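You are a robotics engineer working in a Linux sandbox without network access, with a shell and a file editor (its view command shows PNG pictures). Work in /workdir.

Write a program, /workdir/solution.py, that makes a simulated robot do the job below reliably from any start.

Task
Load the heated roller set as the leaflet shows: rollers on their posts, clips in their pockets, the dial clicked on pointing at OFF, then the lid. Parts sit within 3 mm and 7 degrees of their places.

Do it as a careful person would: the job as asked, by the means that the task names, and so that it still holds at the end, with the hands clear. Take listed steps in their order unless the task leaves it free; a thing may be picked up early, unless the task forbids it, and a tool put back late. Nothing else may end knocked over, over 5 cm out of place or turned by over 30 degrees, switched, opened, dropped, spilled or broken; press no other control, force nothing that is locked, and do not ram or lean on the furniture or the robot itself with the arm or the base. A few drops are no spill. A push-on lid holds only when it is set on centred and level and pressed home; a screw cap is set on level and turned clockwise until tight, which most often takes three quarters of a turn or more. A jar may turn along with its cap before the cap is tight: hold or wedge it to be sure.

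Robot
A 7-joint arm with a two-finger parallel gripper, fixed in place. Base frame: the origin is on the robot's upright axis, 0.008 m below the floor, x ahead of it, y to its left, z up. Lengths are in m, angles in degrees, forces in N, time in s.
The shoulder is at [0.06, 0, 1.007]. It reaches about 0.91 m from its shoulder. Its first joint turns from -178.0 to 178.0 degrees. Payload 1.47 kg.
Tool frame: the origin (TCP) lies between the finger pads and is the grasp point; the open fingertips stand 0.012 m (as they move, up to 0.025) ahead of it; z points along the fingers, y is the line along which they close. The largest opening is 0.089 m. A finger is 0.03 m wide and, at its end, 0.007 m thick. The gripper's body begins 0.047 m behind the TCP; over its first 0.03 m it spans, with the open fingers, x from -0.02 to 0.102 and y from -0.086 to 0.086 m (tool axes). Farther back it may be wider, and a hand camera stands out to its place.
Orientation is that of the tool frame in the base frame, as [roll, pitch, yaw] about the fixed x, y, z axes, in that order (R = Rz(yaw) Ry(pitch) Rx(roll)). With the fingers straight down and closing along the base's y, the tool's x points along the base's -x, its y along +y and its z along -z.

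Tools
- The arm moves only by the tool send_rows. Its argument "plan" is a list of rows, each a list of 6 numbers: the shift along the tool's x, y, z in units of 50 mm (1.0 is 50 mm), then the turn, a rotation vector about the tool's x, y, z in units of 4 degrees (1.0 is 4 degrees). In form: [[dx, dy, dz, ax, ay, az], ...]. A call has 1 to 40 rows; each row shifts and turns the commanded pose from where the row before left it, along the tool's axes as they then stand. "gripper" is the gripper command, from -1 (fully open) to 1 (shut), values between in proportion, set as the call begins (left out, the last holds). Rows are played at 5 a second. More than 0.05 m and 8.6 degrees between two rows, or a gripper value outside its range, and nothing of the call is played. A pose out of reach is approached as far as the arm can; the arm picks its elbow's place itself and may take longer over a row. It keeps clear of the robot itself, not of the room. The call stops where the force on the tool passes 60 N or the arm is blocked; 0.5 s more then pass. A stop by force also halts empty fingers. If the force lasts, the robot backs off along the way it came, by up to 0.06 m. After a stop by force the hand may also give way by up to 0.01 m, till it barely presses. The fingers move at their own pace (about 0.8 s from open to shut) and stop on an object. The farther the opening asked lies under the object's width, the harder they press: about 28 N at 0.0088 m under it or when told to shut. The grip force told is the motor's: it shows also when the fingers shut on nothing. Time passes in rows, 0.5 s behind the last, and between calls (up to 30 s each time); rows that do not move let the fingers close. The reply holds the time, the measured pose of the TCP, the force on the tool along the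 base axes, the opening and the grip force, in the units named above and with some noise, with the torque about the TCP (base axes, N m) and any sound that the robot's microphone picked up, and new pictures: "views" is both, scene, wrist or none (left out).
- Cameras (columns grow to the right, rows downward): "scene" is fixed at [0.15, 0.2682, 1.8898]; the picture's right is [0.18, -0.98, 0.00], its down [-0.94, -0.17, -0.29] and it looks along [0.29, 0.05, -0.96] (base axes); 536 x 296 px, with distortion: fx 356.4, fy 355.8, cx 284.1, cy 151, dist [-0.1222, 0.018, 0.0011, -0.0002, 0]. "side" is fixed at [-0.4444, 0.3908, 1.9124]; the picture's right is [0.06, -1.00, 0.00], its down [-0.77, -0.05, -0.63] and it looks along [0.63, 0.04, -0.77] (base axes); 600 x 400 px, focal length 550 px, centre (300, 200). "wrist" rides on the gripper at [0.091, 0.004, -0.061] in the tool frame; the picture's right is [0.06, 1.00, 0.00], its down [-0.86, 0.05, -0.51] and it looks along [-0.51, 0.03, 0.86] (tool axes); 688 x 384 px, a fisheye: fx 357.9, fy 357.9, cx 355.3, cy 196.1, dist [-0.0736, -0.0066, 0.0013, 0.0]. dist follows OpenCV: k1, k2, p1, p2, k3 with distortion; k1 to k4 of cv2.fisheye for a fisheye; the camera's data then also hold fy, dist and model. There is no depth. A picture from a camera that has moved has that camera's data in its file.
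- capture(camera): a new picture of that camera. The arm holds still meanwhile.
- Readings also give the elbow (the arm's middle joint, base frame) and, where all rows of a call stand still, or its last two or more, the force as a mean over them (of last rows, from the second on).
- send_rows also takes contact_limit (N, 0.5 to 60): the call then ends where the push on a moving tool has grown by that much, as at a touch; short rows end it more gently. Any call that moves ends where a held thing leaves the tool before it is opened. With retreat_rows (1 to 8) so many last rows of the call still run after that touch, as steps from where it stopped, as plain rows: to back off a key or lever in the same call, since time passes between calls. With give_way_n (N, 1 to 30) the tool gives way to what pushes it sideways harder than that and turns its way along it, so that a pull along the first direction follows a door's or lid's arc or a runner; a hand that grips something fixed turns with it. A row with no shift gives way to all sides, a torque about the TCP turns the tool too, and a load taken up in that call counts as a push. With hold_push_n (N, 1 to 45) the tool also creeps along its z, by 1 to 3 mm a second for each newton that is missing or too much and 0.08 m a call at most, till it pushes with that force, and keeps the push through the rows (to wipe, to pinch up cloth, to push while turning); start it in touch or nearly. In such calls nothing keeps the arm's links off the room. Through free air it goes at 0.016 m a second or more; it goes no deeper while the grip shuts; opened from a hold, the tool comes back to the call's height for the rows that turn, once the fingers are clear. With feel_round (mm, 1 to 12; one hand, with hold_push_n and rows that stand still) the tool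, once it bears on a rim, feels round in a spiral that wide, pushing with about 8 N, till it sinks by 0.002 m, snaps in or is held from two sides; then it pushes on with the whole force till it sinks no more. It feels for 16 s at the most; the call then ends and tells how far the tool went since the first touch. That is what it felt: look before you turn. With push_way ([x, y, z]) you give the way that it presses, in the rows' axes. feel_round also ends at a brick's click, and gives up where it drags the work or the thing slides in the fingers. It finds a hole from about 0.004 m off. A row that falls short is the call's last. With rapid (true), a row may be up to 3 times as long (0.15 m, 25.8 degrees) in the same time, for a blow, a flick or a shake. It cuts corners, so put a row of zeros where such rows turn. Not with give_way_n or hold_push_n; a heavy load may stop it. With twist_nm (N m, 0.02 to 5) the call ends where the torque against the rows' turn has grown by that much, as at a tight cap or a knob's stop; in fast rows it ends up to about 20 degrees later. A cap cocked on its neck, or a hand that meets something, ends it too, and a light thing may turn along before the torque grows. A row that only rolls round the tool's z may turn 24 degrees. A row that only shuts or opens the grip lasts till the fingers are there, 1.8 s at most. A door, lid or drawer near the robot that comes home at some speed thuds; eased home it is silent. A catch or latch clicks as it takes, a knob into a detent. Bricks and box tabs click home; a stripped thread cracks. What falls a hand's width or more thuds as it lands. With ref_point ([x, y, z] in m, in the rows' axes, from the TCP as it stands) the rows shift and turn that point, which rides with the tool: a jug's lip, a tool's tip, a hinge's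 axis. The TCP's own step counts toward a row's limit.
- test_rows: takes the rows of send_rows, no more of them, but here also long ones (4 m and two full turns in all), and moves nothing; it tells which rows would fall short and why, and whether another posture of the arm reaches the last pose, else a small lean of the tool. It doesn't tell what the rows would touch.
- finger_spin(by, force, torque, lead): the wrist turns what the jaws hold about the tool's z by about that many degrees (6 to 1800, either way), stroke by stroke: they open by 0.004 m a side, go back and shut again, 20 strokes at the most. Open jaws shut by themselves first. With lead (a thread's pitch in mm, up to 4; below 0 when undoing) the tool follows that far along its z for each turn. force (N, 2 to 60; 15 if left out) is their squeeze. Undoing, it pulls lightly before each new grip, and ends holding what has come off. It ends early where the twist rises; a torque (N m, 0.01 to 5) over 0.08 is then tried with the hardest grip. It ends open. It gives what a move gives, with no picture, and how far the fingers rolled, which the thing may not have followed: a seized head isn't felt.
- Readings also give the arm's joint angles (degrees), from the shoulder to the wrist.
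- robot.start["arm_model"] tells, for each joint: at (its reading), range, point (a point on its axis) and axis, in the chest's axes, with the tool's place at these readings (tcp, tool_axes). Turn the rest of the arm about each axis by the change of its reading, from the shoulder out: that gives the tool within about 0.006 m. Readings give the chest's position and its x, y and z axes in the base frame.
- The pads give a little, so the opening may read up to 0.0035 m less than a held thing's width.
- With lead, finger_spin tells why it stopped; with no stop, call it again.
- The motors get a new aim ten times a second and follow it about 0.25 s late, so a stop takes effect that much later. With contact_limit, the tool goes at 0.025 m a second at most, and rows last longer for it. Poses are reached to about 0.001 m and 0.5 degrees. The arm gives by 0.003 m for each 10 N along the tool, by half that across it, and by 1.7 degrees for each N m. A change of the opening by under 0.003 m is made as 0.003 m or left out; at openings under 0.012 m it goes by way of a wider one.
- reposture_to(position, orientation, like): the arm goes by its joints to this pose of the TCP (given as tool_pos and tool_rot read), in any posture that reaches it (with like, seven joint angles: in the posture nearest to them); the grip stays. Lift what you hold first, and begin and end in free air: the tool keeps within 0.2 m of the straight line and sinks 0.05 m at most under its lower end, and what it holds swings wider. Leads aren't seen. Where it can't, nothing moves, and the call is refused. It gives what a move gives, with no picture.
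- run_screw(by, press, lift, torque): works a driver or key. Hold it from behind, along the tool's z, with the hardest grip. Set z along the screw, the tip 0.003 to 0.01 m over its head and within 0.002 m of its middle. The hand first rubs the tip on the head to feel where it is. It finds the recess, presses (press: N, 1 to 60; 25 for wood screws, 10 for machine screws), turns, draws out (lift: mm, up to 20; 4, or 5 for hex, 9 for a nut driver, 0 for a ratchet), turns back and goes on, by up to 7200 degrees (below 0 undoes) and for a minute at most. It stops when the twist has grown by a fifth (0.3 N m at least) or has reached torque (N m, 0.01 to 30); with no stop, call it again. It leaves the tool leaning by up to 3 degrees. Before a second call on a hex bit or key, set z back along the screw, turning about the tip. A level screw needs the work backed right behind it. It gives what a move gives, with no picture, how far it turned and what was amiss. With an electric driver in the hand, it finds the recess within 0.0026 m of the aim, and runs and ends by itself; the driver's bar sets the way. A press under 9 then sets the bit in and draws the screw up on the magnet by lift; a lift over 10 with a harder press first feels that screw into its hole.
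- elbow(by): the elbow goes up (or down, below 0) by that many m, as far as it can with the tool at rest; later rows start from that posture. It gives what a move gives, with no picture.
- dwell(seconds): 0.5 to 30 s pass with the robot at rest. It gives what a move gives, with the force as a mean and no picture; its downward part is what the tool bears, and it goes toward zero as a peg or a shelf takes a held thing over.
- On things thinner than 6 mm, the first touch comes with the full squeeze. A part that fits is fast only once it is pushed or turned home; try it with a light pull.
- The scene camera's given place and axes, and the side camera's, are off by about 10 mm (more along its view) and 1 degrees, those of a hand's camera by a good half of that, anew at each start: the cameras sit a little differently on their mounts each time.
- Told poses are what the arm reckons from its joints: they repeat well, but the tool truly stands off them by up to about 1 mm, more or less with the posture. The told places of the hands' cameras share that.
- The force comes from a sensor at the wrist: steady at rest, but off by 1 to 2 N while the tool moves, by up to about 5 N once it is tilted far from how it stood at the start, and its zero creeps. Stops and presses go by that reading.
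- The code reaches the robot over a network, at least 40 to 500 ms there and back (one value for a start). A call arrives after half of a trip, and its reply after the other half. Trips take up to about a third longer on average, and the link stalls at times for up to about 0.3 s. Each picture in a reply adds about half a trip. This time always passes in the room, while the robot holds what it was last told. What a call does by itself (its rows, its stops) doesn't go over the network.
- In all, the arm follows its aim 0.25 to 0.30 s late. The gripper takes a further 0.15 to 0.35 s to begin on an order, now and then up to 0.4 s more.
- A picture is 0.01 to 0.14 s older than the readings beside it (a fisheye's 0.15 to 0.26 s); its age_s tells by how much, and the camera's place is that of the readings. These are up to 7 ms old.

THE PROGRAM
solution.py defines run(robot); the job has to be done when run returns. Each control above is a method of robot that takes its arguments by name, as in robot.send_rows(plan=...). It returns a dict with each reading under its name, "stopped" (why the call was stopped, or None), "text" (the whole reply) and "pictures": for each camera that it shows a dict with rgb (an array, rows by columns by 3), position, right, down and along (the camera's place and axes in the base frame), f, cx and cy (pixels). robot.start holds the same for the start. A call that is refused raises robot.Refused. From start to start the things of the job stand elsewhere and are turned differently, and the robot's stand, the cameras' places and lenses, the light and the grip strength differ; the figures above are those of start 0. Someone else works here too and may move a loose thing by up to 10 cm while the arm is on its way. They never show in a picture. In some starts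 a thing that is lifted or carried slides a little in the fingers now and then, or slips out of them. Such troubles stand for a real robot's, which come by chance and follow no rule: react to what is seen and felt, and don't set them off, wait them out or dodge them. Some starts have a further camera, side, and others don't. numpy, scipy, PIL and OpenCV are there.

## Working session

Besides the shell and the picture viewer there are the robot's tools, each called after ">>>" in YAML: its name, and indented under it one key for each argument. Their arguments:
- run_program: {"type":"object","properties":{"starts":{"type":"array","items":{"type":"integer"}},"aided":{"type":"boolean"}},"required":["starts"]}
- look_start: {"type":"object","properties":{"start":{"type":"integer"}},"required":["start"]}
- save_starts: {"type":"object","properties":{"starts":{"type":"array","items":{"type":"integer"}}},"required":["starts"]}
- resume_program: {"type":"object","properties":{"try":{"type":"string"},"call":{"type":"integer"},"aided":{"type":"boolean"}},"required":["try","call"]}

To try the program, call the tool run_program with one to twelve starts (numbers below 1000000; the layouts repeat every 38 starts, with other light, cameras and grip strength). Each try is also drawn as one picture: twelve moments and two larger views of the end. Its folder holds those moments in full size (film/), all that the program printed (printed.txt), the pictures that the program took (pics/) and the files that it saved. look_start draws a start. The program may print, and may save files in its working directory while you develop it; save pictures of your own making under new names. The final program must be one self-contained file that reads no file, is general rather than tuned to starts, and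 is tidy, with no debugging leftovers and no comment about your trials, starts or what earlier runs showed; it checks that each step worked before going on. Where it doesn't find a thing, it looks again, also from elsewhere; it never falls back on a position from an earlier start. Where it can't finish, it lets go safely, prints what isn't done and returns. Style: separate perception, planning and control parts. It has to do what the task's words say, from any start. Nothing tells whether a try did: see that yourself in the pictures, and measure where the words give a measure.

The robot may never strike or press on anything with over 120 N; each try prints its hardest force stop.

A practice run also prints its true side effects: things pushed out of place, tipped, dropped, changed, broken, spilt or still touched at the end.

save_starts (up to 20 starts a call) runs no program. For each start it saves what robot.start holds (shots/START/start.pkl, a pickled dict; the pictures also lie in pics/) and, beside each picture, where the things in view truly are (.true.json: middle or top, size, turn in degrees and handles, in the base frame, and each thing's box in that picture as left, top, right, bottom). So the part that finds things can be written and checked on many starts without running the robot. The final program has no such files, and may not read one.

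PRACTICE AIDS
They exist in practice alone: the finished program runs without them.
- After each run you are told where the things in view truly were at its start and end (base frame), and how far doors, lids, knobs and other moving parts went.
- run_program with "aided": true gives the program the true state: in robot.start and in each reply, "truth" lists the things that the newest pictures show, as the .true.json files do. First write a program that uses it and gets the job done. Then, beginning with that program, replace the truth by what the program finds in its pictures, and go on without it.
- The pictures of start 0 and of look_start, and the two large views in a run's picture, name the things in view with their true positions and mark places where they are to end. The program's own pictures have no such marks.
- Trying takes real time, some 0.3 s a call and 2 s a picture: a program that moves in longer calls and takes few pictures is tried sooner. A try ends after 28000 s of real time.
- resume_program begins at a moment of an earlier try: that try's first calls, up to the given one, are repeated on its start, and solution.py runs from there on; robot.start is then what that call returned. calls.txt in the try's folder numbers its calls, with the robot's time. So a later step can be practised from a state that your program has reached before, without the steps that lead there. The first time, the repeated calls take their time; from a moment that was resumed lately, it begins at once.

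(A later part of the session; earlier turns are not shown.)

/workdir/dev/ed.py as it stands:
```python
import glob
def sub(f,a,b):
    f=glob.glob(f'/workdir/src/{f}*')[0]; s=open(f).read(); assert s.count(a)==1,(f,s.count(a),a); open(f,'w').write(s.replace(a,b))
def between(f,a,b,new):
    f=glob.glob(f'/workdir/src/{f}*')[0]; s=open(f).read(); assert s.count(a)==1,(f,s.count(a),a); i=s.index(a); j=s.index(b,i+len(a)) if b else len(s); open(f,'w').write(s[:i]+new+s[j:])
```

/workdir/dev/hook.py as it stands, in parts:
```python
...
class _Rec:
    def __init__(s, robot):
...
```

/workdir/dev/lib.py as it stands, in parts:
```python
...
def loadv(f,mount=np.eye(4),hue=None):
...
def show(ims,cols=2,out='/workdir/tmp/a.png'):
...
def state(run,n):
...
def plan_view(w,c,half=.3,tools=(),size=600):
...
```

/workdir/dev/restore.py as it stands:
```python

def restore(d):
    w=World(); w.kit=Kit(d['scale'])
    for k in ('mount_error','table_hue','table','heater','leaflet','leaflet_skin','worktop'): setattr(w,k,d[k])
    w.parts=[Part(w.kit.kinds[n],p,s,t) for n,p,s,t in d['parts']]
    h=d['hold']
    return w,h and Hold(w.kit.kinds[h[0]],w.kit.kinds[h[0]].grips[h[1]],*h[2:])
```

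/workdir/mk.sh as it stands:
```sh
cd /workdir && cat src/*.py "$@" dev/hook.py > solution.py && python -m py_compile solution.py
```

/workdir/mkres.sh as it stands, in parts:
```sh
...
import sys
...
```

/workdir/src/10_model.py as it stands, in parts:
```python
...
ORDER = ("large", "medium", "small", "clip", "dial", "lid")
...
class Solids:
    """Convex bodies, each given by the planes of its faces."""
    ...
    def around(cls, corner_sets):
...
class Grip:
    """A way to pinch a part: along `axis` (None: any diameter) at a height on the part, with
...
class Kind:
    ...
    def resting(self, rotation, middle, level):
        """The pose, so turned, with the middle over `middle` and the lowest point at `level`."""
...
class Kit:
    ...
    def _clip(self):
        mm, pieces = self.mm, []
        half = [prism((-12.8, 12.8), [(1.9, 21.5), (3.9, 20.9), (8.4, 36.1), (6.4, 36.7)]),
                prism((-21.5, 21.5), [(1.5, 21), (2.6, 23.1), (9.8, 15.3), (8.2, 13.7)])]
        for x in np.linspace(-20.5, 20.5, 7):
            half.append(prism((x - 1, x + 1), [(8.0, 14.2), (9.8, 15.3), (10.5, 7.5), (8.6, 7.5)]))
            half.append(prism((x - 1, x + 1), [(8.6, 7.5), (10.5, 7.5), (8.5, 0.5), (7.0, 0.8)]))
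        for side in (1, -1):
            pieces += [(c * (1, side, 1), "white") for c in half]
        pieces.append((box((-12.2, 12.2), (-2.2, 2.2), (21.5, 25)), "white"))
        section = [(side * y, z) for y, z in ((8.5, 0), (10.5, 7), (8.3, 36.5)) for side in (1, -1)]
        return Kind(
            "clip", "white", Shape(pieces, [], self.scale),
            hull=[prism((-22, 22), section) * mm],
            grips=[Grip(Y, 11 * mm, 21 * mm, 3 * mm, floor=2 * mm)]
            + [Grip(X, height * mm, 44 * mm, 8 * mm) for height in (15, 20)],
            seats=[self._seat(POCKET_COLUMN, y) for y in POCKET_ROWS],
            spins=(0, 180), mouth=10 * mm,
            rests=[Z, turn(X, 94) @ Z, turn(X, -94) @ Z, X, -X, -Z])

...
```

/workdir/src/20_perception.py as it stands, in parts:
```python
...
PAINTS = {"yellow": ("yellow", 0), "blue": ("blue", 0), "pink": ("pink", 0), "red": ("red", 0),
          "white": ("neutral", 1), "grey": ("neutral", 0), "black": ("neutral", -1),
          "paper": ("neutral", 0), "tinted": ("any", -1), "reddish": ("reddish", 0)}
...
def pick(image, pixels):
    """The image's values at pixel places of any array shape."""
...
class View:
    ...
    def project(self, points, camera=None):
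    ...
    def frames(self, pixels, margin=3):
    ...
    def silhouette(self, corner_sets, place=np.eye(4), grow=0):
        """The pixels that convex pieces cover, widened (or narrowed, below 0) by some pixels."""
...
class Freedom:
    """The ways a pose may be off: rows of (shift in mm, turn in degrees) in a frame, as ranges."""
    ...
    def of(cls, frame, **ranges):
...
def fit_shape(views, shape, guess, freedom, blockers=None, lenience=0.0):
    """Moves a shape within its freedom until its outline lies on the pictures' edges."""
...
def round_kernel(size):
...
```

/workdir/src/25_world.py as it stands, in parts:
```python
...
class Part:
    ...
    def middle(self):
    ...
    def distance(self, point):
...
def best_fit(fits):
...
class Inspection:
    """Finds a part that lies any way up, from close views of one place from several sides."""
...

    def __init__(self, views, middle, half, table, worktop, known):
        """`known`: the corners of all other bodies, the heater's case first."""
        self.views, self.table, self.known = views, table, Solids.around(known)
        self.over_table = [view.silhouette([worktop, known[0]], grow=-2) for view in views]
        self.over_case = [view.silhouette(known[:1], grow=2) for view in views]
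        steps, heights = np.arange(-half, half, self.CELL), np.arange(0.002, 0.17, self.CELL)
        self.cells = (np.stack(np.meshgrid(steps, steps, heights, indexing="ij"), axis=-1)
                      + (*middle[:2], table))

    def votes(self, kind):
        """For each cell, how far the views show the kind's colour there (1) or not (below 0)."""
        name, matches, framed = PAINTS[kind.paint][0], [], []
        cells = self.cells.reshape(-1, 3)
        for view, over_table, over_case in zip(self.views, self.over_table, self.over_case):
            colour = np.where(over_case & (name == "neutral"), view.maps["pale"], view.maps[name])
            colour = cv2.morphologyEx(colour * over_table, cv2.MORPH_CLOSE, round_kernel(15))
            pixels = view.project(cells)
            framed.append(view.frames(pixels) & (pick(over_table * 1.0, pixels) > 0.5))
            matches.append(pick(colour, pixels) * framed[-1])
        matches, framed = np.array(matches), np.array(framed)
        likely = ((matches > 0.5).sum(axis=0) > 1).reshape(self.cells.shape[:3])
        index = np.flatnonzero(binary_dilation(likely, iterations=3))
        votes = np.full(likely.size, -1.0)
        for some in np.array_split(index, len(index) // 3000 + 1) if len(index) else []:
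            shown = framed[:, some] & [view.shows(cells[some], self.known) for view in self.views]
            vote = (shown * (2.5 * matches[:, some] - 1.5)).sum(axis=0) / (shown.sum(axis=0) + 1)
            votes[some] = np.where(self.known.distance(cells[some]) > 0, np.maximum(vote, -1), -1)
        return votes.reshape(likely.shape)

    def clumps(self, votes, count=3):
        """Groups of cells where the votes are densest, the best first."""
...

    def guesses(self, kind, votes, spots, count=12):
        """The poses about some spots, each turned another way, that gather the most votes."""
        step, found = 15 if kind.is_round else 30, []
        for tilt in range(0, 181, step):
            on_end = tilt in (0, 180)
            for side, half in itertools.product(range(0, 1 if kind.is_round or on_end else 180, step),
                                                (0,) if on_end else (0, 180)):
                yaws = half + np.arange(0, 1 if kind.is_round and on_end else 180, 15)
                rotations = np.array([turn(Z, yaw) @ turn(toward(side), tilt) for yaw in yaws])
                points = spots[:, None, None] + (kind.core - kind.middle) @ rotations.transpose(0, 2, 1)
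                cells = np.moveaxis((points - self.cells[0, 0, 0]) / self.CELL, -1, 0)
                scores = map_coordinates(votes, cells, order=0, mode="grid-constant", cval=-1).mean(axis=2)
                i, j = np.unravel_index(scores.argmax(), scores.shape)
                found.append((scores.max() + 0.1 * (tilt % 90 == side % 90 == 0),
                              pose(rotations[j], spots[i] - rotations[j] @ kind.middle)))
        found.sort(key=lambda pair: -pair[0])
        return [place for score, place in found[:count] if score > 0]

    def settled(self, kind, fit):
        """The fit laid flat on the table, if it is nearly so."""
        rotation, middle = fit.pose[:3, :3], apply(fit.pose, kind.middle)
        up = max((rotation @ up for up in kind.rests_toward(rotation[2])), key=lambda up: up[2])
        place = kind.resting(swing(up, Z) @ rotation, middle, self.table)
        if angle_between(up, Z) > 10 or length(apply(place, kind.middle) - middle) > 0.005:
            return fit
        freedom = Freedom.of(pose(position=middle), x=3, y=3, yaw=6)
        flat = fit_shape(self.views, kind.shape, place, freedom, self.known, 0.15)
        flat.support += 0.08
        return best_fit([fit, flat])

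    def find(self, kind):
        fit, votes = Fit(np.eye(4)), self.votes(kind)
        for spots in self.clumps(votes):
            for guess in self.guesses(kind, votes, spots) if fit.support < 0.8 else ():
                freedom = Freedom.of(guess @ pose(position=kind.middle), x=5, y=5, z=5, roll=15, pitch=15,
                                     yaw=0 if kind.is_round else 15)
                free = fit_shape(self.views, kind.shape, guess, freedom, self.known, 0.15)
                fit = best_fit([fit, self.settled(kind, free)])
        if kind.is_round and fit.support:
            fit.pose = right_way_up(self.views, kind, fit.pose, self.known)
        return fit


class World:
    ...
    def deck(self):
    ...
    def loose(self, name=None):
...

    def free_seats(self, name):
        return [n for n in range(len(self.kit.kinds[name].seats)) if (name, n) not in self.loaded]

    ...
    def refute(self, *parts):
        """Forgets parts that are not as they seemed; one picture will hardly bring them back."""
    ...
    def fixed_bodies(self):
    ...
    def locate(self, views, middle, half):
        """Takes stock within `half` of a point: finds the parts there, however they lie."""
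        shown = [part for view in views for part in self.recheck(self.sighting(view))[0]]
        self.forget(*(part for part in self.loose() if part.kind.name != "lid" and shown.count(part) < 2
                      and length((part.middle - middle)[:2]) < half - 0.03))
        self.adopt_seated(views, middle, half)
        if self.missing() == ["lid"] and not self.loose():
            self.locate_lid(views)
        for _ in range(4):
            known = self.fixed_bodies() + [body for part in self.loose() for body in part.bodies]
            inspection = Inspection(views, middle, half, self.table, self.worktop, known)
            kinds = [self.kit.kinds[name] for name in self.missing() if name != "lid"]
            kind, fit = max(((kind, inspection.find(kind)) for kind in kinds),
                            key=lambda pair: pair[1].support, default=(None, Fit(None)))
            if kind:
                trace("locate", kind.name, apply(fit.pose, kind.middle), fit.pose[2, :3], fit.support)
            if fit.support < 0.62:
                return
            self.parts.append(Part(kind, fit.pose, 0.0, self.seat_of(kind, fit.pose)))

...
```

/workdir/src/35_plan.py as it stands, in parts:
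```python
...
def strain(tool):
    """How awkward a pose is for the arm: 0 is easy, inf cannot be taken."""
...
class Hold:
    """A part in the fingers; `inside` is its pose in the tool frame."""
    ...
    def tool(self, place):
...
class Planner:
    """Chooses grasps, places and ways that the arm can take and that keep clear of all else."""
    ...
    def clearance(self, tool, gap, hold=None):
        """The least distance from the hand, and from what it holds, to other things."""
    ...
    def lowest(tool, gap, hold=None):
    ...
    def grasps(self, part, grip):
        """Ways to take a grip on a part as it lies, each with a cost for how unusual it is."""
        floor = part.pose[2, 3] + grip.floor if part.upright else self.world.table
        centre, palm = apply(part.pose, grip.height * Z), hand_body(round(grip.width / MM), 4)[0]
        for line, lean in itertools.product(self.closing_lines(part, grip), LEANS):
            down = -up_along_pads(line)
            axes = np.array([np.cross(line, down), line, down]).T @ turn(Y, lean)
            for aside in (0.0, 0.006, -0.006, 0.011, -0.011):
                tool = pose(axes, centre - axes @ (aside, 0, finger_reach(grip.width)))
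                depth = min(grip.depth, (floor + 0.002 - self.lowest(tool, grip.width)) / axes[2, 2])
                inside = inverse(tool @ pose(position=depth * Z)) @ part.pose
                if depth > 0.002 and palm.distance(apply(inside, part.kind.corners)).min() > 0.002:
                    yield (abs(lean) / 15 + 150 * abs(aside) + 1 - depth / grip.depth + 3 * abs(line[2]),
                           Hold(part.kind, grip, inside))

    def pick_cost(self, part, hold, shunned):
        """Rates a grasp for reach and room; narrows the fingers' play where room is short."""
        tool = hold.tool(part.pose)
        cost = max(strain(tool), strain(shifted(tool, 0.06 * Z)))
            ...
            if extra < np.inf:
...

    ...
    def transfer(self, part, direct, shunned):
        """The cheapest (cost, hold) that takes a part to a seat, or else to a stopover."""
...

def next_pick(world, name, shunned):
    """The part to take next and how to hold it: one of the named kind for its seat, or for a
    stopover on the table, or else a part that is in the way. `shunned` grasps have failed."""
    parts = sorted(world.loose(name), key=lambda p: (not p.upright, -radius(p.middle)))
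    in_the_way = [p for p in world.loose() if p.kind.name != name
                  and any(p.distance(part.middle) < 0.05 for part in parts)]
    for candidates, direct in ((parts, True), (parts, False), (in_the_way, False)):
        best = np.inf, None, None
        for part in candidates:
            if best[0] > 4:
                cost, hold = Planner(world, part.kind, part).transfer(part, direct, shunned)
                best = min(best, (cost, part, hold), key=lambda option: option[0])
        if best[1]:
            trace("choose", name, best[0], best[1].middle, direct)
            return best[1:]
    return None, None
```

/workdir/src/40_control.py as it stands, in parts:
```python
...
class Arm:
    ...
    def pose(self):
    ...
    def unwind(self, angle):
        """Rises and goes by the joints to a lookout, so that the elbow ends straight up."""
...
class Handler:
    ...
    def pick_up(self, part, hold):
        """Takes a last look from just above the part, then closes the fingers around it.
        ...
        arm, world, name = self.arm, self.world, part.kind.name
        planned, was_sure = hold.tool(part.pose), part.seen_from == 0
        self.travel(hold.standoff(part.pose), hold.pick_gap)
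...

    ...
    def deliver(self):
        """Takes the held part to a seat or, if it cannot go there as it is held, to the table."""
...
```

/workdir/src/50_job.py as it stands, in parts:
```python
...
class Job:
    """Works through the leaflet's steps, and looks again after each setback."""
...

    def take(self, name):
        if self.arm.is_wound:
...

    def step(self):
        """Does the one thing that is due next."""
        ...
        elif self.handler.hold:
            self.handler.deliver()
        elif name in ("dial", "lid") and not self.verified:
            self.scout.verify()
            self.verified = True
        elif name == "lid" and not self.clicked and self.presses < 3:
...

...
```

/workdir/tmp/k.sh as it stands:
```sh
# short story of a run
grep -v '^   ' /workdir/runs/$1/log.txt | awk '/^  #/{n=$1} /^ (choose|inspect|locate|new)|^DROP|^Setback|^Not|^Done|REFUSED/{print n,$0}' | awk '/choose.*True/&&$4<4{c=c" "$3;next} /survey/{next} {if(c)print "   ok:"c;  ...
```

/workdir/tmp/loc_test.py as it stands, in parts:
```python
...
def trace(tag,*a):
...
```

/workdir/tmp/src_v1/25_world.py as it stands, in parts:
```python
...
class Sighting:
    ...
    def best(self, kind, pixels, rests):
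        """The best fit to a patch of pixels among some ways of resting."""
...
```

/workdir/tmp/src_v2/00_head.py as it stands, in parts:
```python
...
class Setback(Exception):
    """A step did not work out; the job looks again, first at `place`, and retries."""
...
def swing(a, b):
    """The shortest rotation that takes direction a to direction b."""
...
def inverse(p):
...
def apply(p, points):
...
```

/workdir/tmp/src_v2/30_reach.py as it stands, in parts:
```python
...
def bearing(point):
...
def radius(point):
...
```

View /workdir/tmp/a.png

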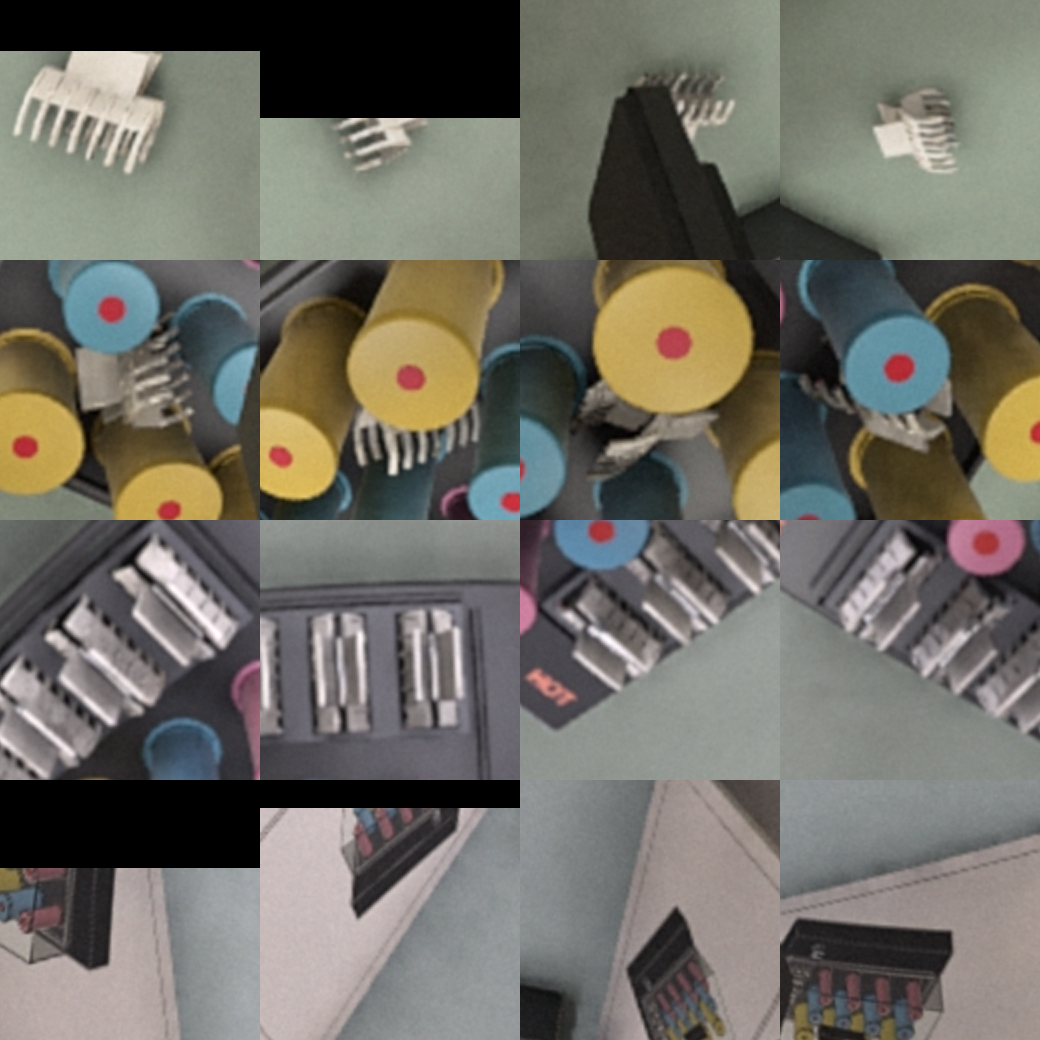

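```bash
cd /workdir && cat > tmp/stray.py <<'E'
exec(open('dev/lib.py').read())
ims=[]
for run,n in (('021_start126',166),('021_start125',320),('021_start121',524),('021_start132',47),('021_start132',114),('021_start128',334)):
    w,h,D=state(run,n)
    for p in w.loose():
        if p.middle[2]>w.deck[2] and p.kind.name!='lid':
            pl=Planner(w,p.kind,p); best=[]; t=time.time()
            for gi,g in enumerate(p.kind.grips):
                for c,hold in pl.grasps(p,g):
                    T=hold.tool(p.pose)
                    if strain(T)<np.inf: best.append((pl.clearance(T,g.width+.007),gi,c,T))
            best.sort(key=lambda b:-b[0]); b=best[0]
            print(run,p.kind.name,(apply(inverse(w.heater),p.middle)*1000).round(),len(best),[(round(b[0]*1000,1),b[1],round(float(b[2]),1)) for b in best[:3]],pl.transfer(p,False,[])[0],round(time.time()-t))
            ims.append(plan_view(w,p.middle,.1,[(b[3],p.kind.grips[b[1]].width+.007)],330))
show(ims,4)
E
python tmp/stray.py | sed 's/np.float64//g'
```

```text
021_start126 medium [-85. -18.  57.] 501 [((-0.4), 3, 1.6), ((-0.4), 3, 1.6), ((-0.7), 3, 2.3)] inf 2
021_start121 clip [90. 43. 62.] 134 [((-2.3), 2, 3.1), ((-2.3), 2, 3.1), ((-2.4), 1, 3.1)] inf 1
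021_start132 large [-40.  46.  96.] 480 [((2.4), 3, 2.3), ((2.4), 3, 2.3), ((2.4), 3, 1.6)] 10.435183065617046 2
021_start128 clip [22. 35. 65.] 98 [((-3.8), 0, 2.0), ((-3.8), 0, 2.0), ((-3.8), 0, 2.9)] inf 1
```

View /workdir/tmp/a.png

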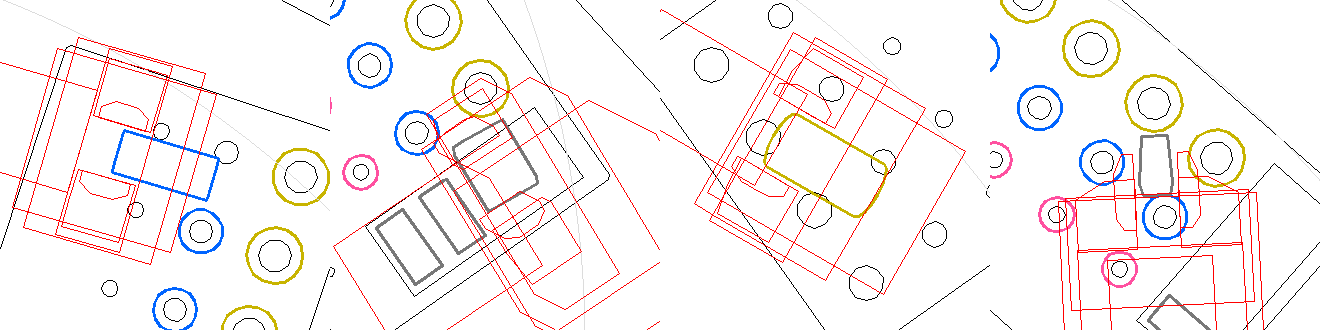

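```bash
cd /workdir && python - <<'E'
exec(open('dev/ed.py').read())
between('25','''    def __init__(self, views, middle, half, table, worktop, known):''','''        matches, framed = np.array(matches)''','''    def __init__(self, world, views, middle, half):
        bodies = world.fixed_bodies() + [body for part in world.loose() for body in part.bodies]
        self.world, self.views, self.case, self.known = world, views, bodies[0], Solids.around(bodies)
        steps, heights = np.arange(-half, half, self.CELL), np.arange(0.002, 0.17, self.CELL)
        self.cells = (np.stack(np.meshgrid(steps, steps, heights, indexing="ij"), axis=-1)
                      + (*middle[:2], world.table))

    def votes(self, kind):
        """For each cell, how far the views show the kind's colour there (1) or not (below 0).
        Nothing is told by what shows beyond the table or against known things of that colour."""
        world, name, matches, framed = self.world, PAINTS[kind.paint][0], [], []
        alike = [part.bodies[-1] for part in world.parts if PAINTS[part.kind.paint][0] == name]
        cells = self.cells.reshape(-1, 3)
        for view in self.views:
            telling = (view.silhouette([world.worktop, self.case], grow=-2)
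                       & ~view.silhouette(alike + [world.leaflet] * (name == "neutral"), grow=2))
            colour = np.where(view.silhouette([self.case], grow=2) & (name == "neutral"),
                              view.maps["pale"], view.maps[name])
            colour = cv2.morphologyEx(colour * telling, cv2.MORPH_CLOSE, round_kernel(15))
            pixels = view.project(cells)
            framed.append(view.frames(pixels) & (pick(telling * 1.0, pixels) > 0.5))
            matches.append(pick(colour, pixels) * framed[-1])
''')
sub('25','''        place = kind.resting(swing(up, Z) @ rotation, middle, self.table)
''','''        place = kind.resting(swing(up, Z) @ rotation, middle, self.world.table)
''')
sub('25','''            known = self.fixed_bodies() + [body for part in self.loose() for body in part.bodies]
            inspection = Inspection(views, middle, half, self.table, self.worktop, known)
''','''            inspection = Inspection(self, views, middle, half)
''')
sub('10','''            + [Grip(X, height * mm, 44 * mm, 8 * mm) for height in (15, 20)],''','''            + [Grip(X, height * mm, width * mm, 8 * mm) for height, width in ((15, 44), (20, 44))]
            + [Grip(Z, 18.5 * mm, 36 * mm, 8 * mm)],''')
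sub('10','for height, width in ((15, 44), (20, 44))','for height in (15, 20)')
sub('10','Grip(X, height * mm, width * mm, 8 * mm)','Grip(X, height * mm, 44 * mm, 8 * mm)')
between('35','''                depth = min(grip.depth, (floor''','''    def pick_cost(''','''                deepest = min(grip.depth, (floor + 0.002 - self.lowest(tool, grip.width)) / axes[2, 2])
                for depth in [deepest] + [0.003] * (deepest > 0.005 and not part.upright):
                    inside = inverse(tool @ pose(position=depth * Z)) @ part.pose
                    if depth > 0.002 and palm.distance(apply(inside, part.kind.corners)).min() > 0.002:
                        yield (abs(lean) / 15 + 150 * abs(aside) + 1 - depth / grip.depth + 3 * abs(line[2]),
                               Hold(part.kind, grip, inside))

''')
between('35','''def next_pick(''',None,'''def next_pick(world, name, shunned):
    """The part to take next and how to hold it. Parts that have fallen on top of other things
    come first, then those of the named kind: to a seat, or else to a stopover on the table. If
    none of them can be taken, a part that is in their way goes. `shunned` grasps have failed."""
    strays = [part for part in world.loose() if part.pose[2, 3] > world.table + 0.04]
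    parts = sorted(strays or world.loose(name), key=lambda p: (not p.upright, -radius(p.middle)))
    gaps = {other: min(other.distance(part.middle) for part in parts)
            for other in world.parts if parts and other not in parts and (strays or other.seat is None)}
    in_the_way = sorted((other for other in gaps if gaps[other] < 0.05), key=gaps.get)
    for candidates, direct in (([p for p in parts if p.kind.name == name], True), (parts, False),
                               (in_the_way, False)):
        best = np.inf, None, None
        for part in candidates:
            if best[0] > 4:
                cost, hold = Planner(world, part.kind, part).transfer(part, direct, shunned)
                best = min(best, (cost, part, hold), key=lambda option: option[0])
        if best[1]:
            trace("choose", best[1].kind.name, best[0], best[1].middle, direct)
            return best[1:]
    return None, None


''')
sub('40','''was_sure = hold.tool(part.pose), part.seen_from == 0''','''was_sure = hold.tool(part.pose), part.seen_from == 0 or part.seat is not None''')
E
sed -i "s/('021_start125',320)/('021_start125',284)/; s/('021_start132',114),//" tmp/stray.py
python tmp/stray.py | sed 's/np.float64//g'; (python tmp/loc_test.py '021_start12[15]' 11 > tmp/o1.txt & python tmp/loc_test.py '021_start1[23][89012]' 6 >tmp/o2.txt; wait); cat tmp/o1.txt tmp/o2.txt | sort -u | sed 's/021_start//; s/  */ /g'
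```

```text
121 103 medium [0.474 0.246 0.796] [-0. -0.1 1. ] 0.44; 2s ['medium']
121 111 medium [0. 0. 0.03] [0. 0. 1.] 0.0; 1s ['medium']
121 250 medium [0. 0. 0.03] [0. 0. 1.] 0.0; 1s ['medium']
121 261 medium [0. 0. 0.03] [0. 0. 1.] 0.0; 1s ['medium']
121 269 medium [0.473 0.246 0.795] [ 0. -0.1 1. ] 0.41; 1s ['medium']
121 308 medium [0. 0. 0.03] [0. 0. 1.] 0.0; 1s ['medium']
121 319 medium [0. 0. 0.03] [0. 0. 1.] 0.0; 0s ['medium']
121 408 small [0.331 0.27 0.747] [ 0. 1. -0.] 0.98; 2s []
121 518 clip [0.605 0.107 0.798] [0.3 1. 0.1] 0.9; 4s []
121 92 large [0.323 0.184 0.753] [0. 1. 0.] 1.06; medium [0.48 0.236 0.791] [-0. 1. 0.] 0.36; 3s ['medium']
125 235 clip [0.357 0.23 0.798] [-0.3 1. 0.2] 0.93; 3s []
125 278 clip [0.398 0.232 0.797] [-0. 1. 0.] 0.91; 3s []
125 314 clip [0.397 0.233 0.797] [0. 1. 0.] 0.93; clip [0.355 0.23 0.798] [-0.2 1. 0.1] 0.92; 6s []
125 325 clip [0.355 0.23 0.798] [-0.2 1. 0.1] 0.9; clip [0.398 0.234 0.802] [-0. -0.8 0.5] 0.81; 6s []
125 337 clip [0.355 0.23 0.798] [-0.2 1. 0.1] 0.92; clip [0.397 0.233 0.797] [0. 1. 0.] 0.93; 6s []
125 348 clip [0.355 0.23 0.798] [-0.2 1. 0.1] 0.92; clip [0.398 0.235 0.802] [-0. -0.8 0.6] 0.77; 7s []
125 360 clip [0.355 0.23 0.798] [-0.2 1. 0.1] 0.92; clip [0.397 0.233 0.797] [0. 1. 0.1] 0.93; 6s []
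125 371 clip [0.355 0.23 0.798] [-0.2 1. 0.1] 0.93; clip [0.397 0.233 0.797] [0. 1. 0.] 0.94; 6s []
125 383 clip [0.397 0.233 0.797] [0. 1. 0.1] 0.93; clip [0.352 0.234 0.801] [-0.2 0.7 0.7] 0.6; 7s ['clip']
125 394 clip [0.355 0.23 0.797] [-0.2 1. 0.1] 0.92; clip [0.398 0.235 0.804] [-0. -0.7 0.7] 0.68; 8s []
125 406 clip [0.355 0.23 0.798] [-0.2 1. 0.1] 0.91; clip [0.401 0.237 0.794] [-0. -0.1 -1. ] 0.6; 8s ['clip']
128 211 small [0.607 0.295 0.747] [ 0. 1. -0.] 0.97; 1s []
128 317 clip [0.41 0.407 0.803] [-1. -0. 0.] 0.87; 4s []
128 328 clip [0.41 0.406 0.802] [-1. -0. -0.] 0.88; 3s []
128 352 clip [0. 0. 0.017] [0. 0. 1.] 0.0; 0s ['clip']
128 363 clip [0.217 0.453 0.887] [-0.8 -0.2 -0.5] 0.23; 4s ['clip']
128 372 clip [0. 0. 0.017] [0. 0. 1.] 0.0; 3s ['clip']
129 295 clip [0.477 0.151 0.812] [-0.8 -0.5 -0.4] 0.91; 4s []
129 306 clip [0.48 0.153 0.808] [-0.7 -0.4 0.5] 0.53; 9s ['clip']
129 314 clip [0.472 0.15 0.814] [-0.7 -0.5 -0.5] 0.6; 8s ['clip']
129 322 clip [0. 0. 0.018] [0. 0. 1.] 0.0; 1s ['clip']
129 73 large [ 0.469 -0.154 0.764] [0. 1. 0.] 0.97; 2s []
129 97 large [0.256 0.406 0.762] [ 0. 1. -0.] 0.99; 2s []
130 233 clip [0.522 0.536 0.765] [ 0. -0. -1.] 0.83; 3s []
131 341 dial [0.354 0.446 0.861] [ 0. 1. -0.3] 0.63; 3s []
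131 352 dial [0.414 0.428 0.828] [-0.1 0.9 0.5] 0.32; 4s ['dial']
131 361 dial [0.491 0.373 0.804] [-0. 1. 0.1] 0.54; 3s ['dial']
131 374 dial [0.425 0.393 0.797] [0. 0.8 0.6] 0.49; 3s ['dial']
131 387 dial [0.492 0.371 0.806] [-0. 1. 0.1] 0.51; 3s ['dial']
131 406 dial [0.405 0.533 0.853] [0. 1. 0.1] 0.53; 3s ['dial']
132 108 large [0.445 0.384 0.826] [-0.1 0.7 0.7] 0.97; 2s []
132 119 large [0.445 0.384 0.825] [0.1 0.7 0.7] 0.97; 2s []
132 131 large [0.445 0.384 0.826] [-0.1 0.7 0.7] 0.95; 2s []
132 142 large [0.445 0.384 0.826] [-0.1 0.7 0.7] 0.95; 2s []
132 154 large [0.445 0.384 0.826] [-0.1 0.7 0.7] 0.96; 2s []
132 41 large [0.438 0.378 0.839] [0. 0.9 0.3] 0.91; 3s []Traceback (most recent call last):
  File "/workdir/tmp/stray.py", line 9, in <module>
    for c,hold in pl.grasps(p,g):
                  ~~~~~~~~~^^^^^
  File "/workdir/src/35_plan.py", line 145, in grasps
    for depth in [deepest] + [0.003] * (deepest > 0.005 and not part.upright):
                             ~~~~~~~~^~~~~~~~~~~~~~~~~~~~~~~~~~~~~~~~~~~~~~~~
TypeError: can't multiply sequence by non-int of type 'numpy.bool'
```

```bash
cd /workdir && python - <<'E'
exec(open('dev/ed.py').read())
sub('35','''[deepest] + [0.003] * (deepest > 0.005 and not part.upright):''','''[deepest] if part.upright or deepest < 0.005 else [deepest, 0.003]:''')
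sub('25','def guesses(self, kind, votes, spots, count=12):','def guesses(self, kind, votes, spots, count=30):')
between('25','''        for spots in self.clumps(votes):''','''        if kind.is_round and fit.support:''','''        guesses = (guess for spots in self.clumps(votes) for guess in self.guesses(kind, votes, spots))
        for number, guess in enumerate(guesses):
            if number > 10 and fit.support > 0.95 - 0.005 * number:
                break
            freedom = Freedom.of(guess @ pose(position=kind.middle), x=5, y=5, z=5, roll=15, pitch=15,
                                 yaw=0 if kind.is_round else 15)
            free = fit_shape(self.views, kind.shape, guess, freedom, self.known, 0.15)
            fit = best_fit([fit, self.settled(kind, free)])
''')
sub('25','''            if fit.support < 0.62:
''','''            if not kind or fit.support < (0.75 if kind.is_round else 0.62):
''')
E
python tmp/stray.py | sed 's/np.float64//g'; (python tmp/loc_test.py '021_start125' 11 > tmp/o1.txt & python tmp/loc_test.py '021_start129' 14 >tmp/o2.txt; wait); cat tmp/o1.txt tmp/o2.txt | sed 's/021_start//; s/  */ /g'
```

```text
021_start126 medium [-85. -18.  57.] 1008 [((3.8), 3, 3.0), ((3.8), 3, 3.0), ((3.6), 3, 2.4)] 26.70419130112763 5
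021_start125 clip [108. -21.  63.] 544 [((3.5), 3, 2.7), ((2.8), 3, 3.4), ((2.0), 3, 2.0)] 29.191935108215816 3
021_start125 clip [77.  5. 62.] 379 [((-2.1), 2, 1.6), ((-2.1), 2, 2.2), ((-2.6), 1, 0.0)] inf 3
021_start121 clip [90. 43. 62.] 504 [((4.1), 3, 0.9), ((4.1), 3, 1.8), ((4.1), 3, 2.6)] 27.103850170892088 3
021_start132 large [-40.  46.  96.] 966 [((8.1), 0, 0.7), ((8.1), 0, 1.6), ((8.1), 0, 0.7)] 6.880933679570873 4
021_start128 clip [22. 35. 65.] 318 [((-3.8), 0, 2.0), ((-3.8), 0, 2.0), ((-3.8), 0, 2.9)] inf 2
125 235 clip [0.357 0.23 0.798] [-0.3 1. 0.2] 0.93; 3s []
125 278 clip [0.398 0.232 0.797] [-0. 1. 0.] 0.91; 3s []
125 314 clip [0.397 0.233 0.797] [0. 1. 0.] 0.93; clip [0.355 0.23 0.798] [-0.2 1. 0.1] 0.92; 5s []
125 325 clip [0.355 0.23 0.798] [-0.2 1. 0.1] 0.9; clip [0.398 0.234 0.802] [-0. -0.8 0.5] 0.81; 8s []
125 337 clip [0.355 0.23 0.798] [-0.2 1. 0.1] 0.92; clip [0.397 0.233 0.797] [0. 1. 0.] 0.93; 5s []
125 348 clip [0.355 0.23 0.798] [-0.2 1. 0.1] 0.92; clip [0.398 0.234 0.802] [0. 0.8 0.5] 0.83; 7s []
125 360 clip [0.355 0.23 0.798] [-0.2 1. 0.1] 0.92; clip [0.397 0.233 0.797] [0. 1. 0.1] 0.93; 5s []
125 371 clip [0.355 0.23 0.798] [-0.2 1. 0.1] 0.93; clip [0.397 0.233 0.797] [0. 1. 0.] 0.94; 6s []
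125 383 clip [0.397 0.233 0.797] [0. 1. 0.1] 0.93; clip [0.352 0.234 0.801] [-0.2 0.7 0.7] 0.6; 10s ['clip']
125 394 clip [0.355 0.23 0.797] [-0.2 1. 0.1] 0.92; clip [0.398 0.234 0.802] [0. 0.8 0.5] 0.82; 8s []
125 406 clip [0.355 0.23 0.798] [-0.2 1. 0.1] 0.91; clip [0.398 0.234 0.802] [0. 0.9 0.5] 0.82; 7s []
129 73 large [ 0.469 -0.154 0.764] [0. 1. 0.] 0.97; 2s []
129 97 large [0.256 0.406 0.762] [ 0. 1. -0.] 0.99; 2s []
129 295 clip [0.477 0.151 0.812] [-0.8 -0.5 -0.4] 0.91; 4s []
129 306 clip [0.477 0.151 0.812] [-0.8 -0.5 -0.4] 0.87; 6s []
129 314 clip [0.476 0.152 0.813] [-0.8 -0.5 -0.4] 0.86; 9s []
129 322 clip [0. 0. 0.018] [0. 0. 1.] 0.0; 1s ['clip']
129 373 clip [0.261 0.44 0.767] [-0.8 -0. -0.6] 0.82; clip [0. 0. 0.018] [0. 0. 1.] 0.0; 8s ['clip']
129 384 clip [0.476 0.152 0.812] [-0.8 -0.5 -0.4] 0.88; 13s []
129 393 clip [0.477 0.151 0.811] [-0.8 -0.5 -0.4] 0.89; 6s []
129 402 clip [0.41 0.034 0.799] [0.1 0.3 1. ] 0.51; 11s ['clip']
129 447 clip [0.126 0.43 0.756] [-0. 1. -0.1] 0.91; 3s []
129 462 clip [0.446 0.048 0.834] [-0.4 -0.3 0.9] 0.43; 15s ['clip']
129 473 clip [0.479 0.161 0.808] [-1. 0. -0.] 0.58; 15s ['clip']
129 481 clip [0.477 0.152 0.813] [-0.8 -0.5 -0.4] 0.85; 9s []
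```

```bash
cd /workdir && ls runs/021_start129/s02[89]* runs/021_start126/s01[56]* runs/021_start125/s02[234]*; cat > dev/until.py <<'E'

_due=Job.due
def _due2(self):
    d=_due(self); _DU.setdefault('first',ORDER.index(d) if d else 9)
    return d if d and ORDER.index(d)<=_DU['first'] else None
_DU={}
Job.due=_due2
E
sh mkres.sh runs/021_start129/s0288.pkl dev/until.py
```

```text
runs/021_start125/s0225.pkl
runs/021_start125/s0228.pkl
runs/021_start125/s0241.pkl
runs/021_start125/s0249.pkl
runs/021_start126/s0150.pkl
runs/021_start126/s0153.pkl
runs/021_start126/s0166.pkl
runs/021_start126/s0168.pkl
runs/021_start129/s0285.pkl
runs/021_start129/s0288.pkl
```

>>> resume_program:
  try: "021_start129"
  call: 288

```text
start 129: the program ran to its end; ended at 1076 s after 172 calls; force stops 0; side effects: none; picture: runs/022_start129/film.png
truly, at the start (base frame, m): roller heater middle [0.434, 0.144, 0.791], turned -51.0 degrees; large heated roller middle [0.484, -0.213, 0.777], turned 9.0 degrees; large heated roller middle [0.276, 0.364, 0.777], turned -177.0 degrees; large heated roller middle [0.421, 0.357, 0.777], turned -83.0 degrees; large heated roller middle [0.494, -0.122, 0.777], turned 98.0 degrees; medium heated roller middle [0.566, -0.12, 0.777], turned 169.0 degrees; medium heated roller middle [0.578, -0.026, 0.777], turned -109.0 degrees; medium heated roller middle [0.298, 0.293, 0.777], turned -74.0 degrees; medium heated roller middle [0.441, -0.091, 0.777], turned -25.0 degrees; small heated roller middle [0.219, 0.308, 0.777], turned -52.0 degrees; small heated roller middle [0.231, 0.255, 0.777], turned -15.0 degrees; small heated roller middle [0.67, -0.055, 0.777], turned -49.0 degrees; small heated roller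 middle [0.317, 0.026, 0.777], turned -150.0 degrees; white roller clip middle [0.129, 0.431, 0.764], turned 141.0 degrees; white roller clip middle [0.164, 0.377, 0.764], turned -73.0 degrees; white roller clip middle [0.182, 0.443, 0.764], turned -29.0 degrees
truly, at the end (base frame, m): roller heater middle [0.434, 0.144, 0.791], turned -51.0 degrees; large heated roller middle [0.417, 0.27, 0.821], turned 79.0 degrees; large heated roller middle [0.45, 0.23, 0.821], turned -43.0 degrees; large heated roller middle [0.619, -0.009, 0.777], turned 137.0 degrees; large heated roller middle [0.532, -0.082, 0.777], turned -86.0 degrees; medium heated roller middle [0.326, 0.354, 0.777], turned -108.0 degrees; medium heated roller middle [0.378, 0.239, 0.821], turned -69.0 degrees; medium heated roller middle [0.406, 0.415, 0.777], turned -137.0 degrees; medium heated roller middle [0.411, 0.199, 0.821], turned 13.0 degrees; small heated roller middle [0.443, 0.089, 0.821], turned -106.0 degrees; small heated roller middle [0.344, 0.212, 0.821], turned -37.0 degrees; small heated roller middle [0.41, 0.13, 0.821], turned -26.0 degrees; small heated roller middle [0.377, 0.171, 0.821], turned -131.0 degrees; white roller clip middle [0.129, 0.431, 0.764], turned 141.0 degrees; white roller clip middle [0.164, 0.377, 0.764], turned -73.0 degrees; white roller clip middle [0.182, 0.443, 0.764], turned -29.0 degrees
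Setback: no large part was found that the hand can take
Setback: no large part was found that the hand can take
Not done: 2 x large, 2 x medium, 4 x clip, 1 x dial, 1 x lid, the dial's click
 cpu 65
```

```bash
cd /workdir && sh tmp/k.sh 022_start129 30; python - <<'E'
exec(open('dev/lib.py').read())
fs=sorted(glob.glob('runs/022_start129/p0*.pkl'))
print([f[-8:-4] for f in fs])
show([loadv(f).rgb for f in (fs[-3],fs[-1])])
E
```

```text
#15 choose medium 1.32 [0.44 0.16 0.82] False
#28 choose large 2.21 [0.48 0.19 0.82] False
#41 choose large 0.73 [0.52 0.15 0.82] False
#54 choose medium 0.65 [0.48 0.12 0.82] False
#67 no large part was found that hand can take
#70 inspect [ 0.6189 -0.0095 0.7645] 0.13
#78 locate large [ 0.53 -0.08 0.78] [-0. 0. 1.] 1.03
#78 locate large [ 0.62 -0.01 0.78] [-0. -0. 1.] 1.01
#80 no large part was found that hand can take
#82 inspect [ 0.5326 -0.0825 0.7645] 0.13
#90 locate large [ 0.62 -0.01 0.78] [0. 0. 1.] 1.01
#90 locate large [ 0.53 -0.08 0.78] [-0. 0. 1.] 0.99
#90 no large part was found that hand can take
#93 inspect [ 0.6194 -0.0096 0.7645] 0.13
#101 locate large [ 0.53 -0.08 0.78] [ 0. -0. 1.] 1.01
#101 locate large [ 0.62 -0.01 0.78] [ 0. -0. 1.] 0.98
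#103 no large part was found that hand can take
#105 inspect [ 0.5328 -0.0824 0.7645] 0.13
#113 locate large [ 0.62 -0.01 0.78] [ 0. -0. 1.] 0.99
#113 locate large [ 0.53 -0.08 0.78] [ 0. -0. 1.] 0.99
#113 no large part was found that hand can take
#116 inspect [ 0.6194 -0.0095 0.7645] 0.13
#124 locate large [ 0.53 -0.08 0.78] [-0. 0. 1.] 1.01
#124 locate large [ 0.62 -0.01 0.78] [-0. -0. 1.] 0.97
#126 no large part was found that hand can take
#128 inspect [ 0.5328 -0.0825 0.7645] 0.13
#136 locate large [ 0.62 -0.01 0.78] [ 0. -0. 1.] 0.98
#136 locate large [ 0.53 -0.08 0.78] [0. 0. 1.] 0.97
#136 no large part was found that hand can take
#139 inspect [ 0.6195 -0.0095 0.7645] 0.13
['0002', '0007', '0009', '0011', '0013', '0015', '0017', '0023', '0028', '0030', '0036', '0041', '0043', '0049', '0054', '0056', '0062', '0067', '0070', '0072', '0074', '0076', '0078', '0082', '0084', '0086', '0088', '0090', '0093', '0095', '0097', '0099', '0101', '0105', '0107', '0109', '0111', '0113', '0116', '0118', '0120', '0122', '0124', '0128', '0130', '0132', '0134', '0136', '0139', '0141', '0143', '0145', '0147', '0151', '0153', '0155', '0157', '0159', '0162', '0164', '0166', '0168', '0170']
```

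View /workdir/tmp/a.png

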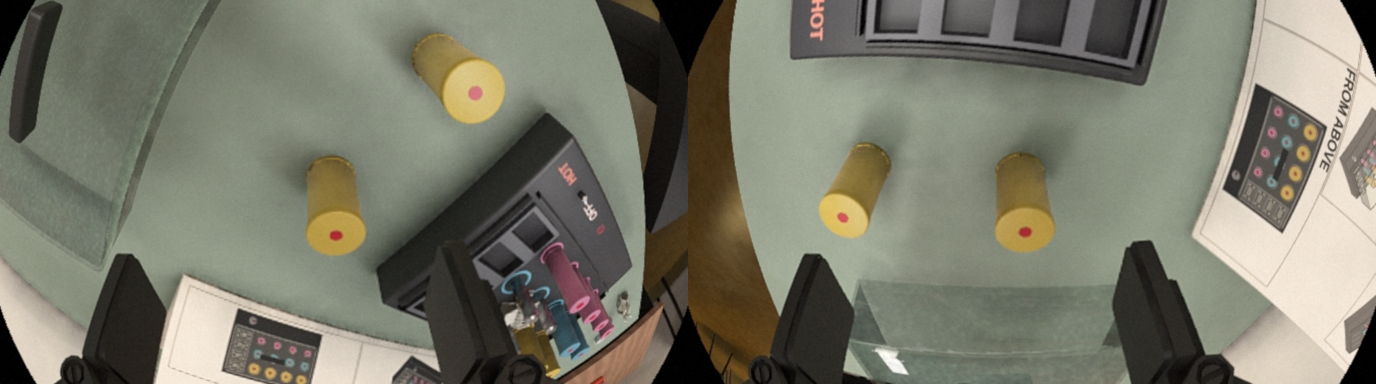

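```bash
cd /workdir && python - <<'E'
exec(open('dev/ed.py').read())
sub('25','''    def free_seats(self, name):''','''    def strays(self):
        """The loose parts that have come to lie on top of other things."""
        return [part for part in self.loose() if np.vstack(part.bodies)[:, 2].min() > self.table + 0.03]

    def free_seats(self, name):''')
sub('35','''    strays = [part for part in world.loose() if part.pose[2, 3] > world.table + 0.04]
''','''    strays = world.strays()
''')
between('50','''    def take(self, name):''','''    def step(''','''    def doubt(self, parts):
        """Forgets how some parts lie, so that they are looked for again."""
        self.trouble = parts[0].middle if parts else self.world.deck
        self.world.refute(*parts)

    def take(self, name):
        if self.arm.is_wound:
            self.arm.unwind(bearing(self.arm.aim[:3, 3]))
        part, hold = next_pick(self.world, name, self.handler.shunned)
        if not part:
            self.doubt(self.world.strays() or self.world.loose(name))
            raise Setback(f"no {name} part was found that the hand can take")
        self.handler.pick_up(part, hold)

''')
sub('50','''            self.handler.deliver()
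''','''            self.handler.deliver()
            if self.world.strays():
                self.doubt(self.world.strays())
''')
E
sed -i "s/_DU.setdefault('first',ORDER.index(d) if d else 9)/_DU.setdefault('first',ORDER.index(d) if d else 9)/" dev/until.py; sh mkres.sh runs/021_start129/s0288.pkl dev/until.py
```

```text
(no output)
```

>>> resume_program:
  try: "021_start129"
  call: 288

```text
start 129: the program ran to its end; ended at 1320 s after 231 calls; force stops 0; side effects: none; picture: runs/023_start129/film.png
truly, at the start (base frame, m): roller heater middle [0.434, 0.144, 0.791], turned -51.0 degrees; large heated roller middle [0.484, -0.213, 0.777], turned 9.0 degrees; large heated roller middle [0.276, 0.364, 0.777], turned -177.0 degrees; large heated roller middle [0.421, 0.357, 0.777], turned -83.0 degrees; large heated roller middle [0.494, -0.122, 0.777], turned 98.0 degrees; medium heated roller middle [0.566, -0.12, 0.777], turned 169.0 degrees; medium heated roller middle [0.578, -0.026, 0.777], turned -109.0 degrees; medium heated roller middle [0.298, 0.293, 0.777], turned -74.0 degrees; medium heated roller middle [0.441, -0.091, 0.777], turned -25.0 degrees; small heated roller middle [0.219, 0.308, 0.777], turned -52.0 degrees; small heated roller middle [0.231, 0.255, 0.777], turned -15.0 degrees; small heated roller middle [0.67, -0.055, 0.777], turned -49.0 degrees; small heated roller middle [0.317, 0.026, 0.777], turned -150.0 degrees; white roller clip middle [0.129, 0.431, 0.764], turned 141.0 degrees; white roller clip middle [0.164, 0.377, 0.764], turned -73.0 degrees; white roller clip middle [0.182, 0.443, 0.764], turned -29.0 degrees
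truly, at the end (base frame, m): roller heater middle [0.434, 0.143, 0.791], turned -51.0 degrees; large heated roller middle [0.417, 0.27, 0.821], turned 79.0 degrees; large heated roller middle [0.45, 0.229, 0.821], turned -43.0 degrees; large heated roller middle [0.336, 0.369, 0.777], turned -140.0 degrees; large heated roller middle [0.659, 0.021, 0.777], turned -106.0 degrees; medium heated roller middle [0.578, -0.036, 0.777], turned -167.0 degrees; medium heated roller middle [0.378, 0.239, 0.821], turned -69.0 degrees; medium heated roller middle [0.509, -0.104, 0.777], turned -136.0 degrees; medium heated roller middle [0.412, 0.198, 0.821], turned 13.0 degrees; small heated roller middle [0.443, 0.089, 0.821], turned -106.0 degrees; small heated roller middle [0.345, 0.212, 0.821], turned -37.0 degrees; small heated roller middle [0.41, 0.13, 0.821], turned -26.0 degrees; small heated roller middle [0.377, 0.17, 0.821], turned -131.0 degrees; white roller clip middle [0.129, 0.431, 0.764], turned 141.0 degrees; white roller clip middle [0.164, 0.377, 0.764], turned -73.0 degrees; white roller clip middle [0.182, 0.443, 0.764], turned -29.0 degrees
Setback: no large part was found that the hand can take
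Setback: no large part was found that the hand can take
Not done: 2 x large, 2 x medium, 4 x clip, 1 x dial, 1 x lid, the dial's click
 cpu 163
```

```bash
cd /workdir && sh tmp/k.sh 023_start129 40
```

```text
#15 choose large 2.29 [0.48 0.19 0.82] False
#31 inspect [0.4772 0.1514 0.8145] 0.13
#39 locate clip [0.48 0.15 0.81] [-0.76 -0.51 -0.41] 0.83
#41 choose medium 1.3 [0.44 0.16 0.82] False
#57 inspect [0.4772 0.1516 0.8145] 0.13
#65 locate clip [0.48 0.15 0.8 ] [ 0.02 1. -0.09] 0.92
#65 choose large 0.68 [0.52 0.15 0.82] False
#81 inspect [0.4794 0.1525 0.8145] 0.13
#89 locate clip [0.48 0.16 0.81] [-1. -0.01 -0.04] 0.56
#92 inspect [0.4809 0.0851 0.8101] 0.13
#100 locate clip [0.48 0.15 0.8 ] [ 0.02 1. -0.02] 0.89
#102 choose medium 0.03 [0.48 0.12 0.82] False
#118 inspect [0.4795 0.1524 0.8145] 0.13
#126 locate clip [0.48 0.15 0.8 ] [-0.06 -1. 0. ] 0.81
#126 no large part was found that hand can take
#129 inspect [0.4805 0.1516 0.8145] 0.13
#137 locate clip [0.48 0.15 0.8 ] [ 0.03 1. -0.05] 0.9
#139 no large part was found that hand can take
#141 inspect [0.4801 0.1515 0.8145] 0.13
#149 locate clip [0.47 0.15 0.81] [-0.02 -0.15 0.99] 0.62
#149 no large part was found that hand can take
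#152 inspect [0.4742 0.1517 0.8145] 0.13
#160 locate clip [0.48 0.15 0.8 ] [ 0.02 1. -0.08] 0.92
#162 no large part was found that hand can take
#164 inspect [0.4801 0.1514 0.8145] 0.13
#172 locate clip [0.48 0.15 0.81] [-0.02 0.89 0.46] 0.69
#172 no large part was found that hand can take
#175 inspect [0.4788 0.1515 0.8145] 0.13
#183 locate clip [0.48 0.15 0.81] [0.02 0.9 0.44] 0.71
#185 no large part was found that hand can take
#187 inspect [0.4786 0.1515 0.8145] 0.13
#195 locate clip [0.48 0.15 0.8 ] [-0.08 -1. 0.01] 0.78
#195 no large part was found that hand can take
#198 inspect [0.4804 0.1517 0.8145] 0.13
#206 locate clip [0.48 0.15 0.8 ] [-0.04 -1. -0.07] 0.9
#208 no large part was found that hand can take
#210 inspect [0.48 0.1516 0.8145] 0.13
#218 locate clip [0.48 0.15 0.8 ] [-0.03 -1. -0.03] 0.91
#218 no large part was found that hand can take
#221 inspect [0.4802 0.1516 0.8145] 0.13
```

```bash
cd /workdir && sed -i "s/^for run,n in .*/for run,n in (('023_start129',137),('023_start129',65)):/" tmp/stray.py && sed -i 's/^show(ims,4)/w,h,v=at(run,133); ims.append(draw(v,[],2,(v.project(p.middle*0+(.48,.15,.8)),165))); w,h,v=at(run,135); ims.append(draw(v,[],2,(v.project(p.middle*0+(.48,.15,.8)),165))); show(ims,4)/' tmp/stray.py && python tmp/stray.py | sed 's/np.float64//g'
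```

```text
023_start129 clip [22. 41. 57.] 425 [((-3.5), 3, 3.1), ((-3.5), 3, 3.1), ((-3.5), 3, 3.8)] inf 3
023_start129 clip [22. 41. 56.] 427 [((-4.9), 3, 3.8), ((-5.4), 3, 3.2), ((-5.4), 3, 3.2)] inf 3
```

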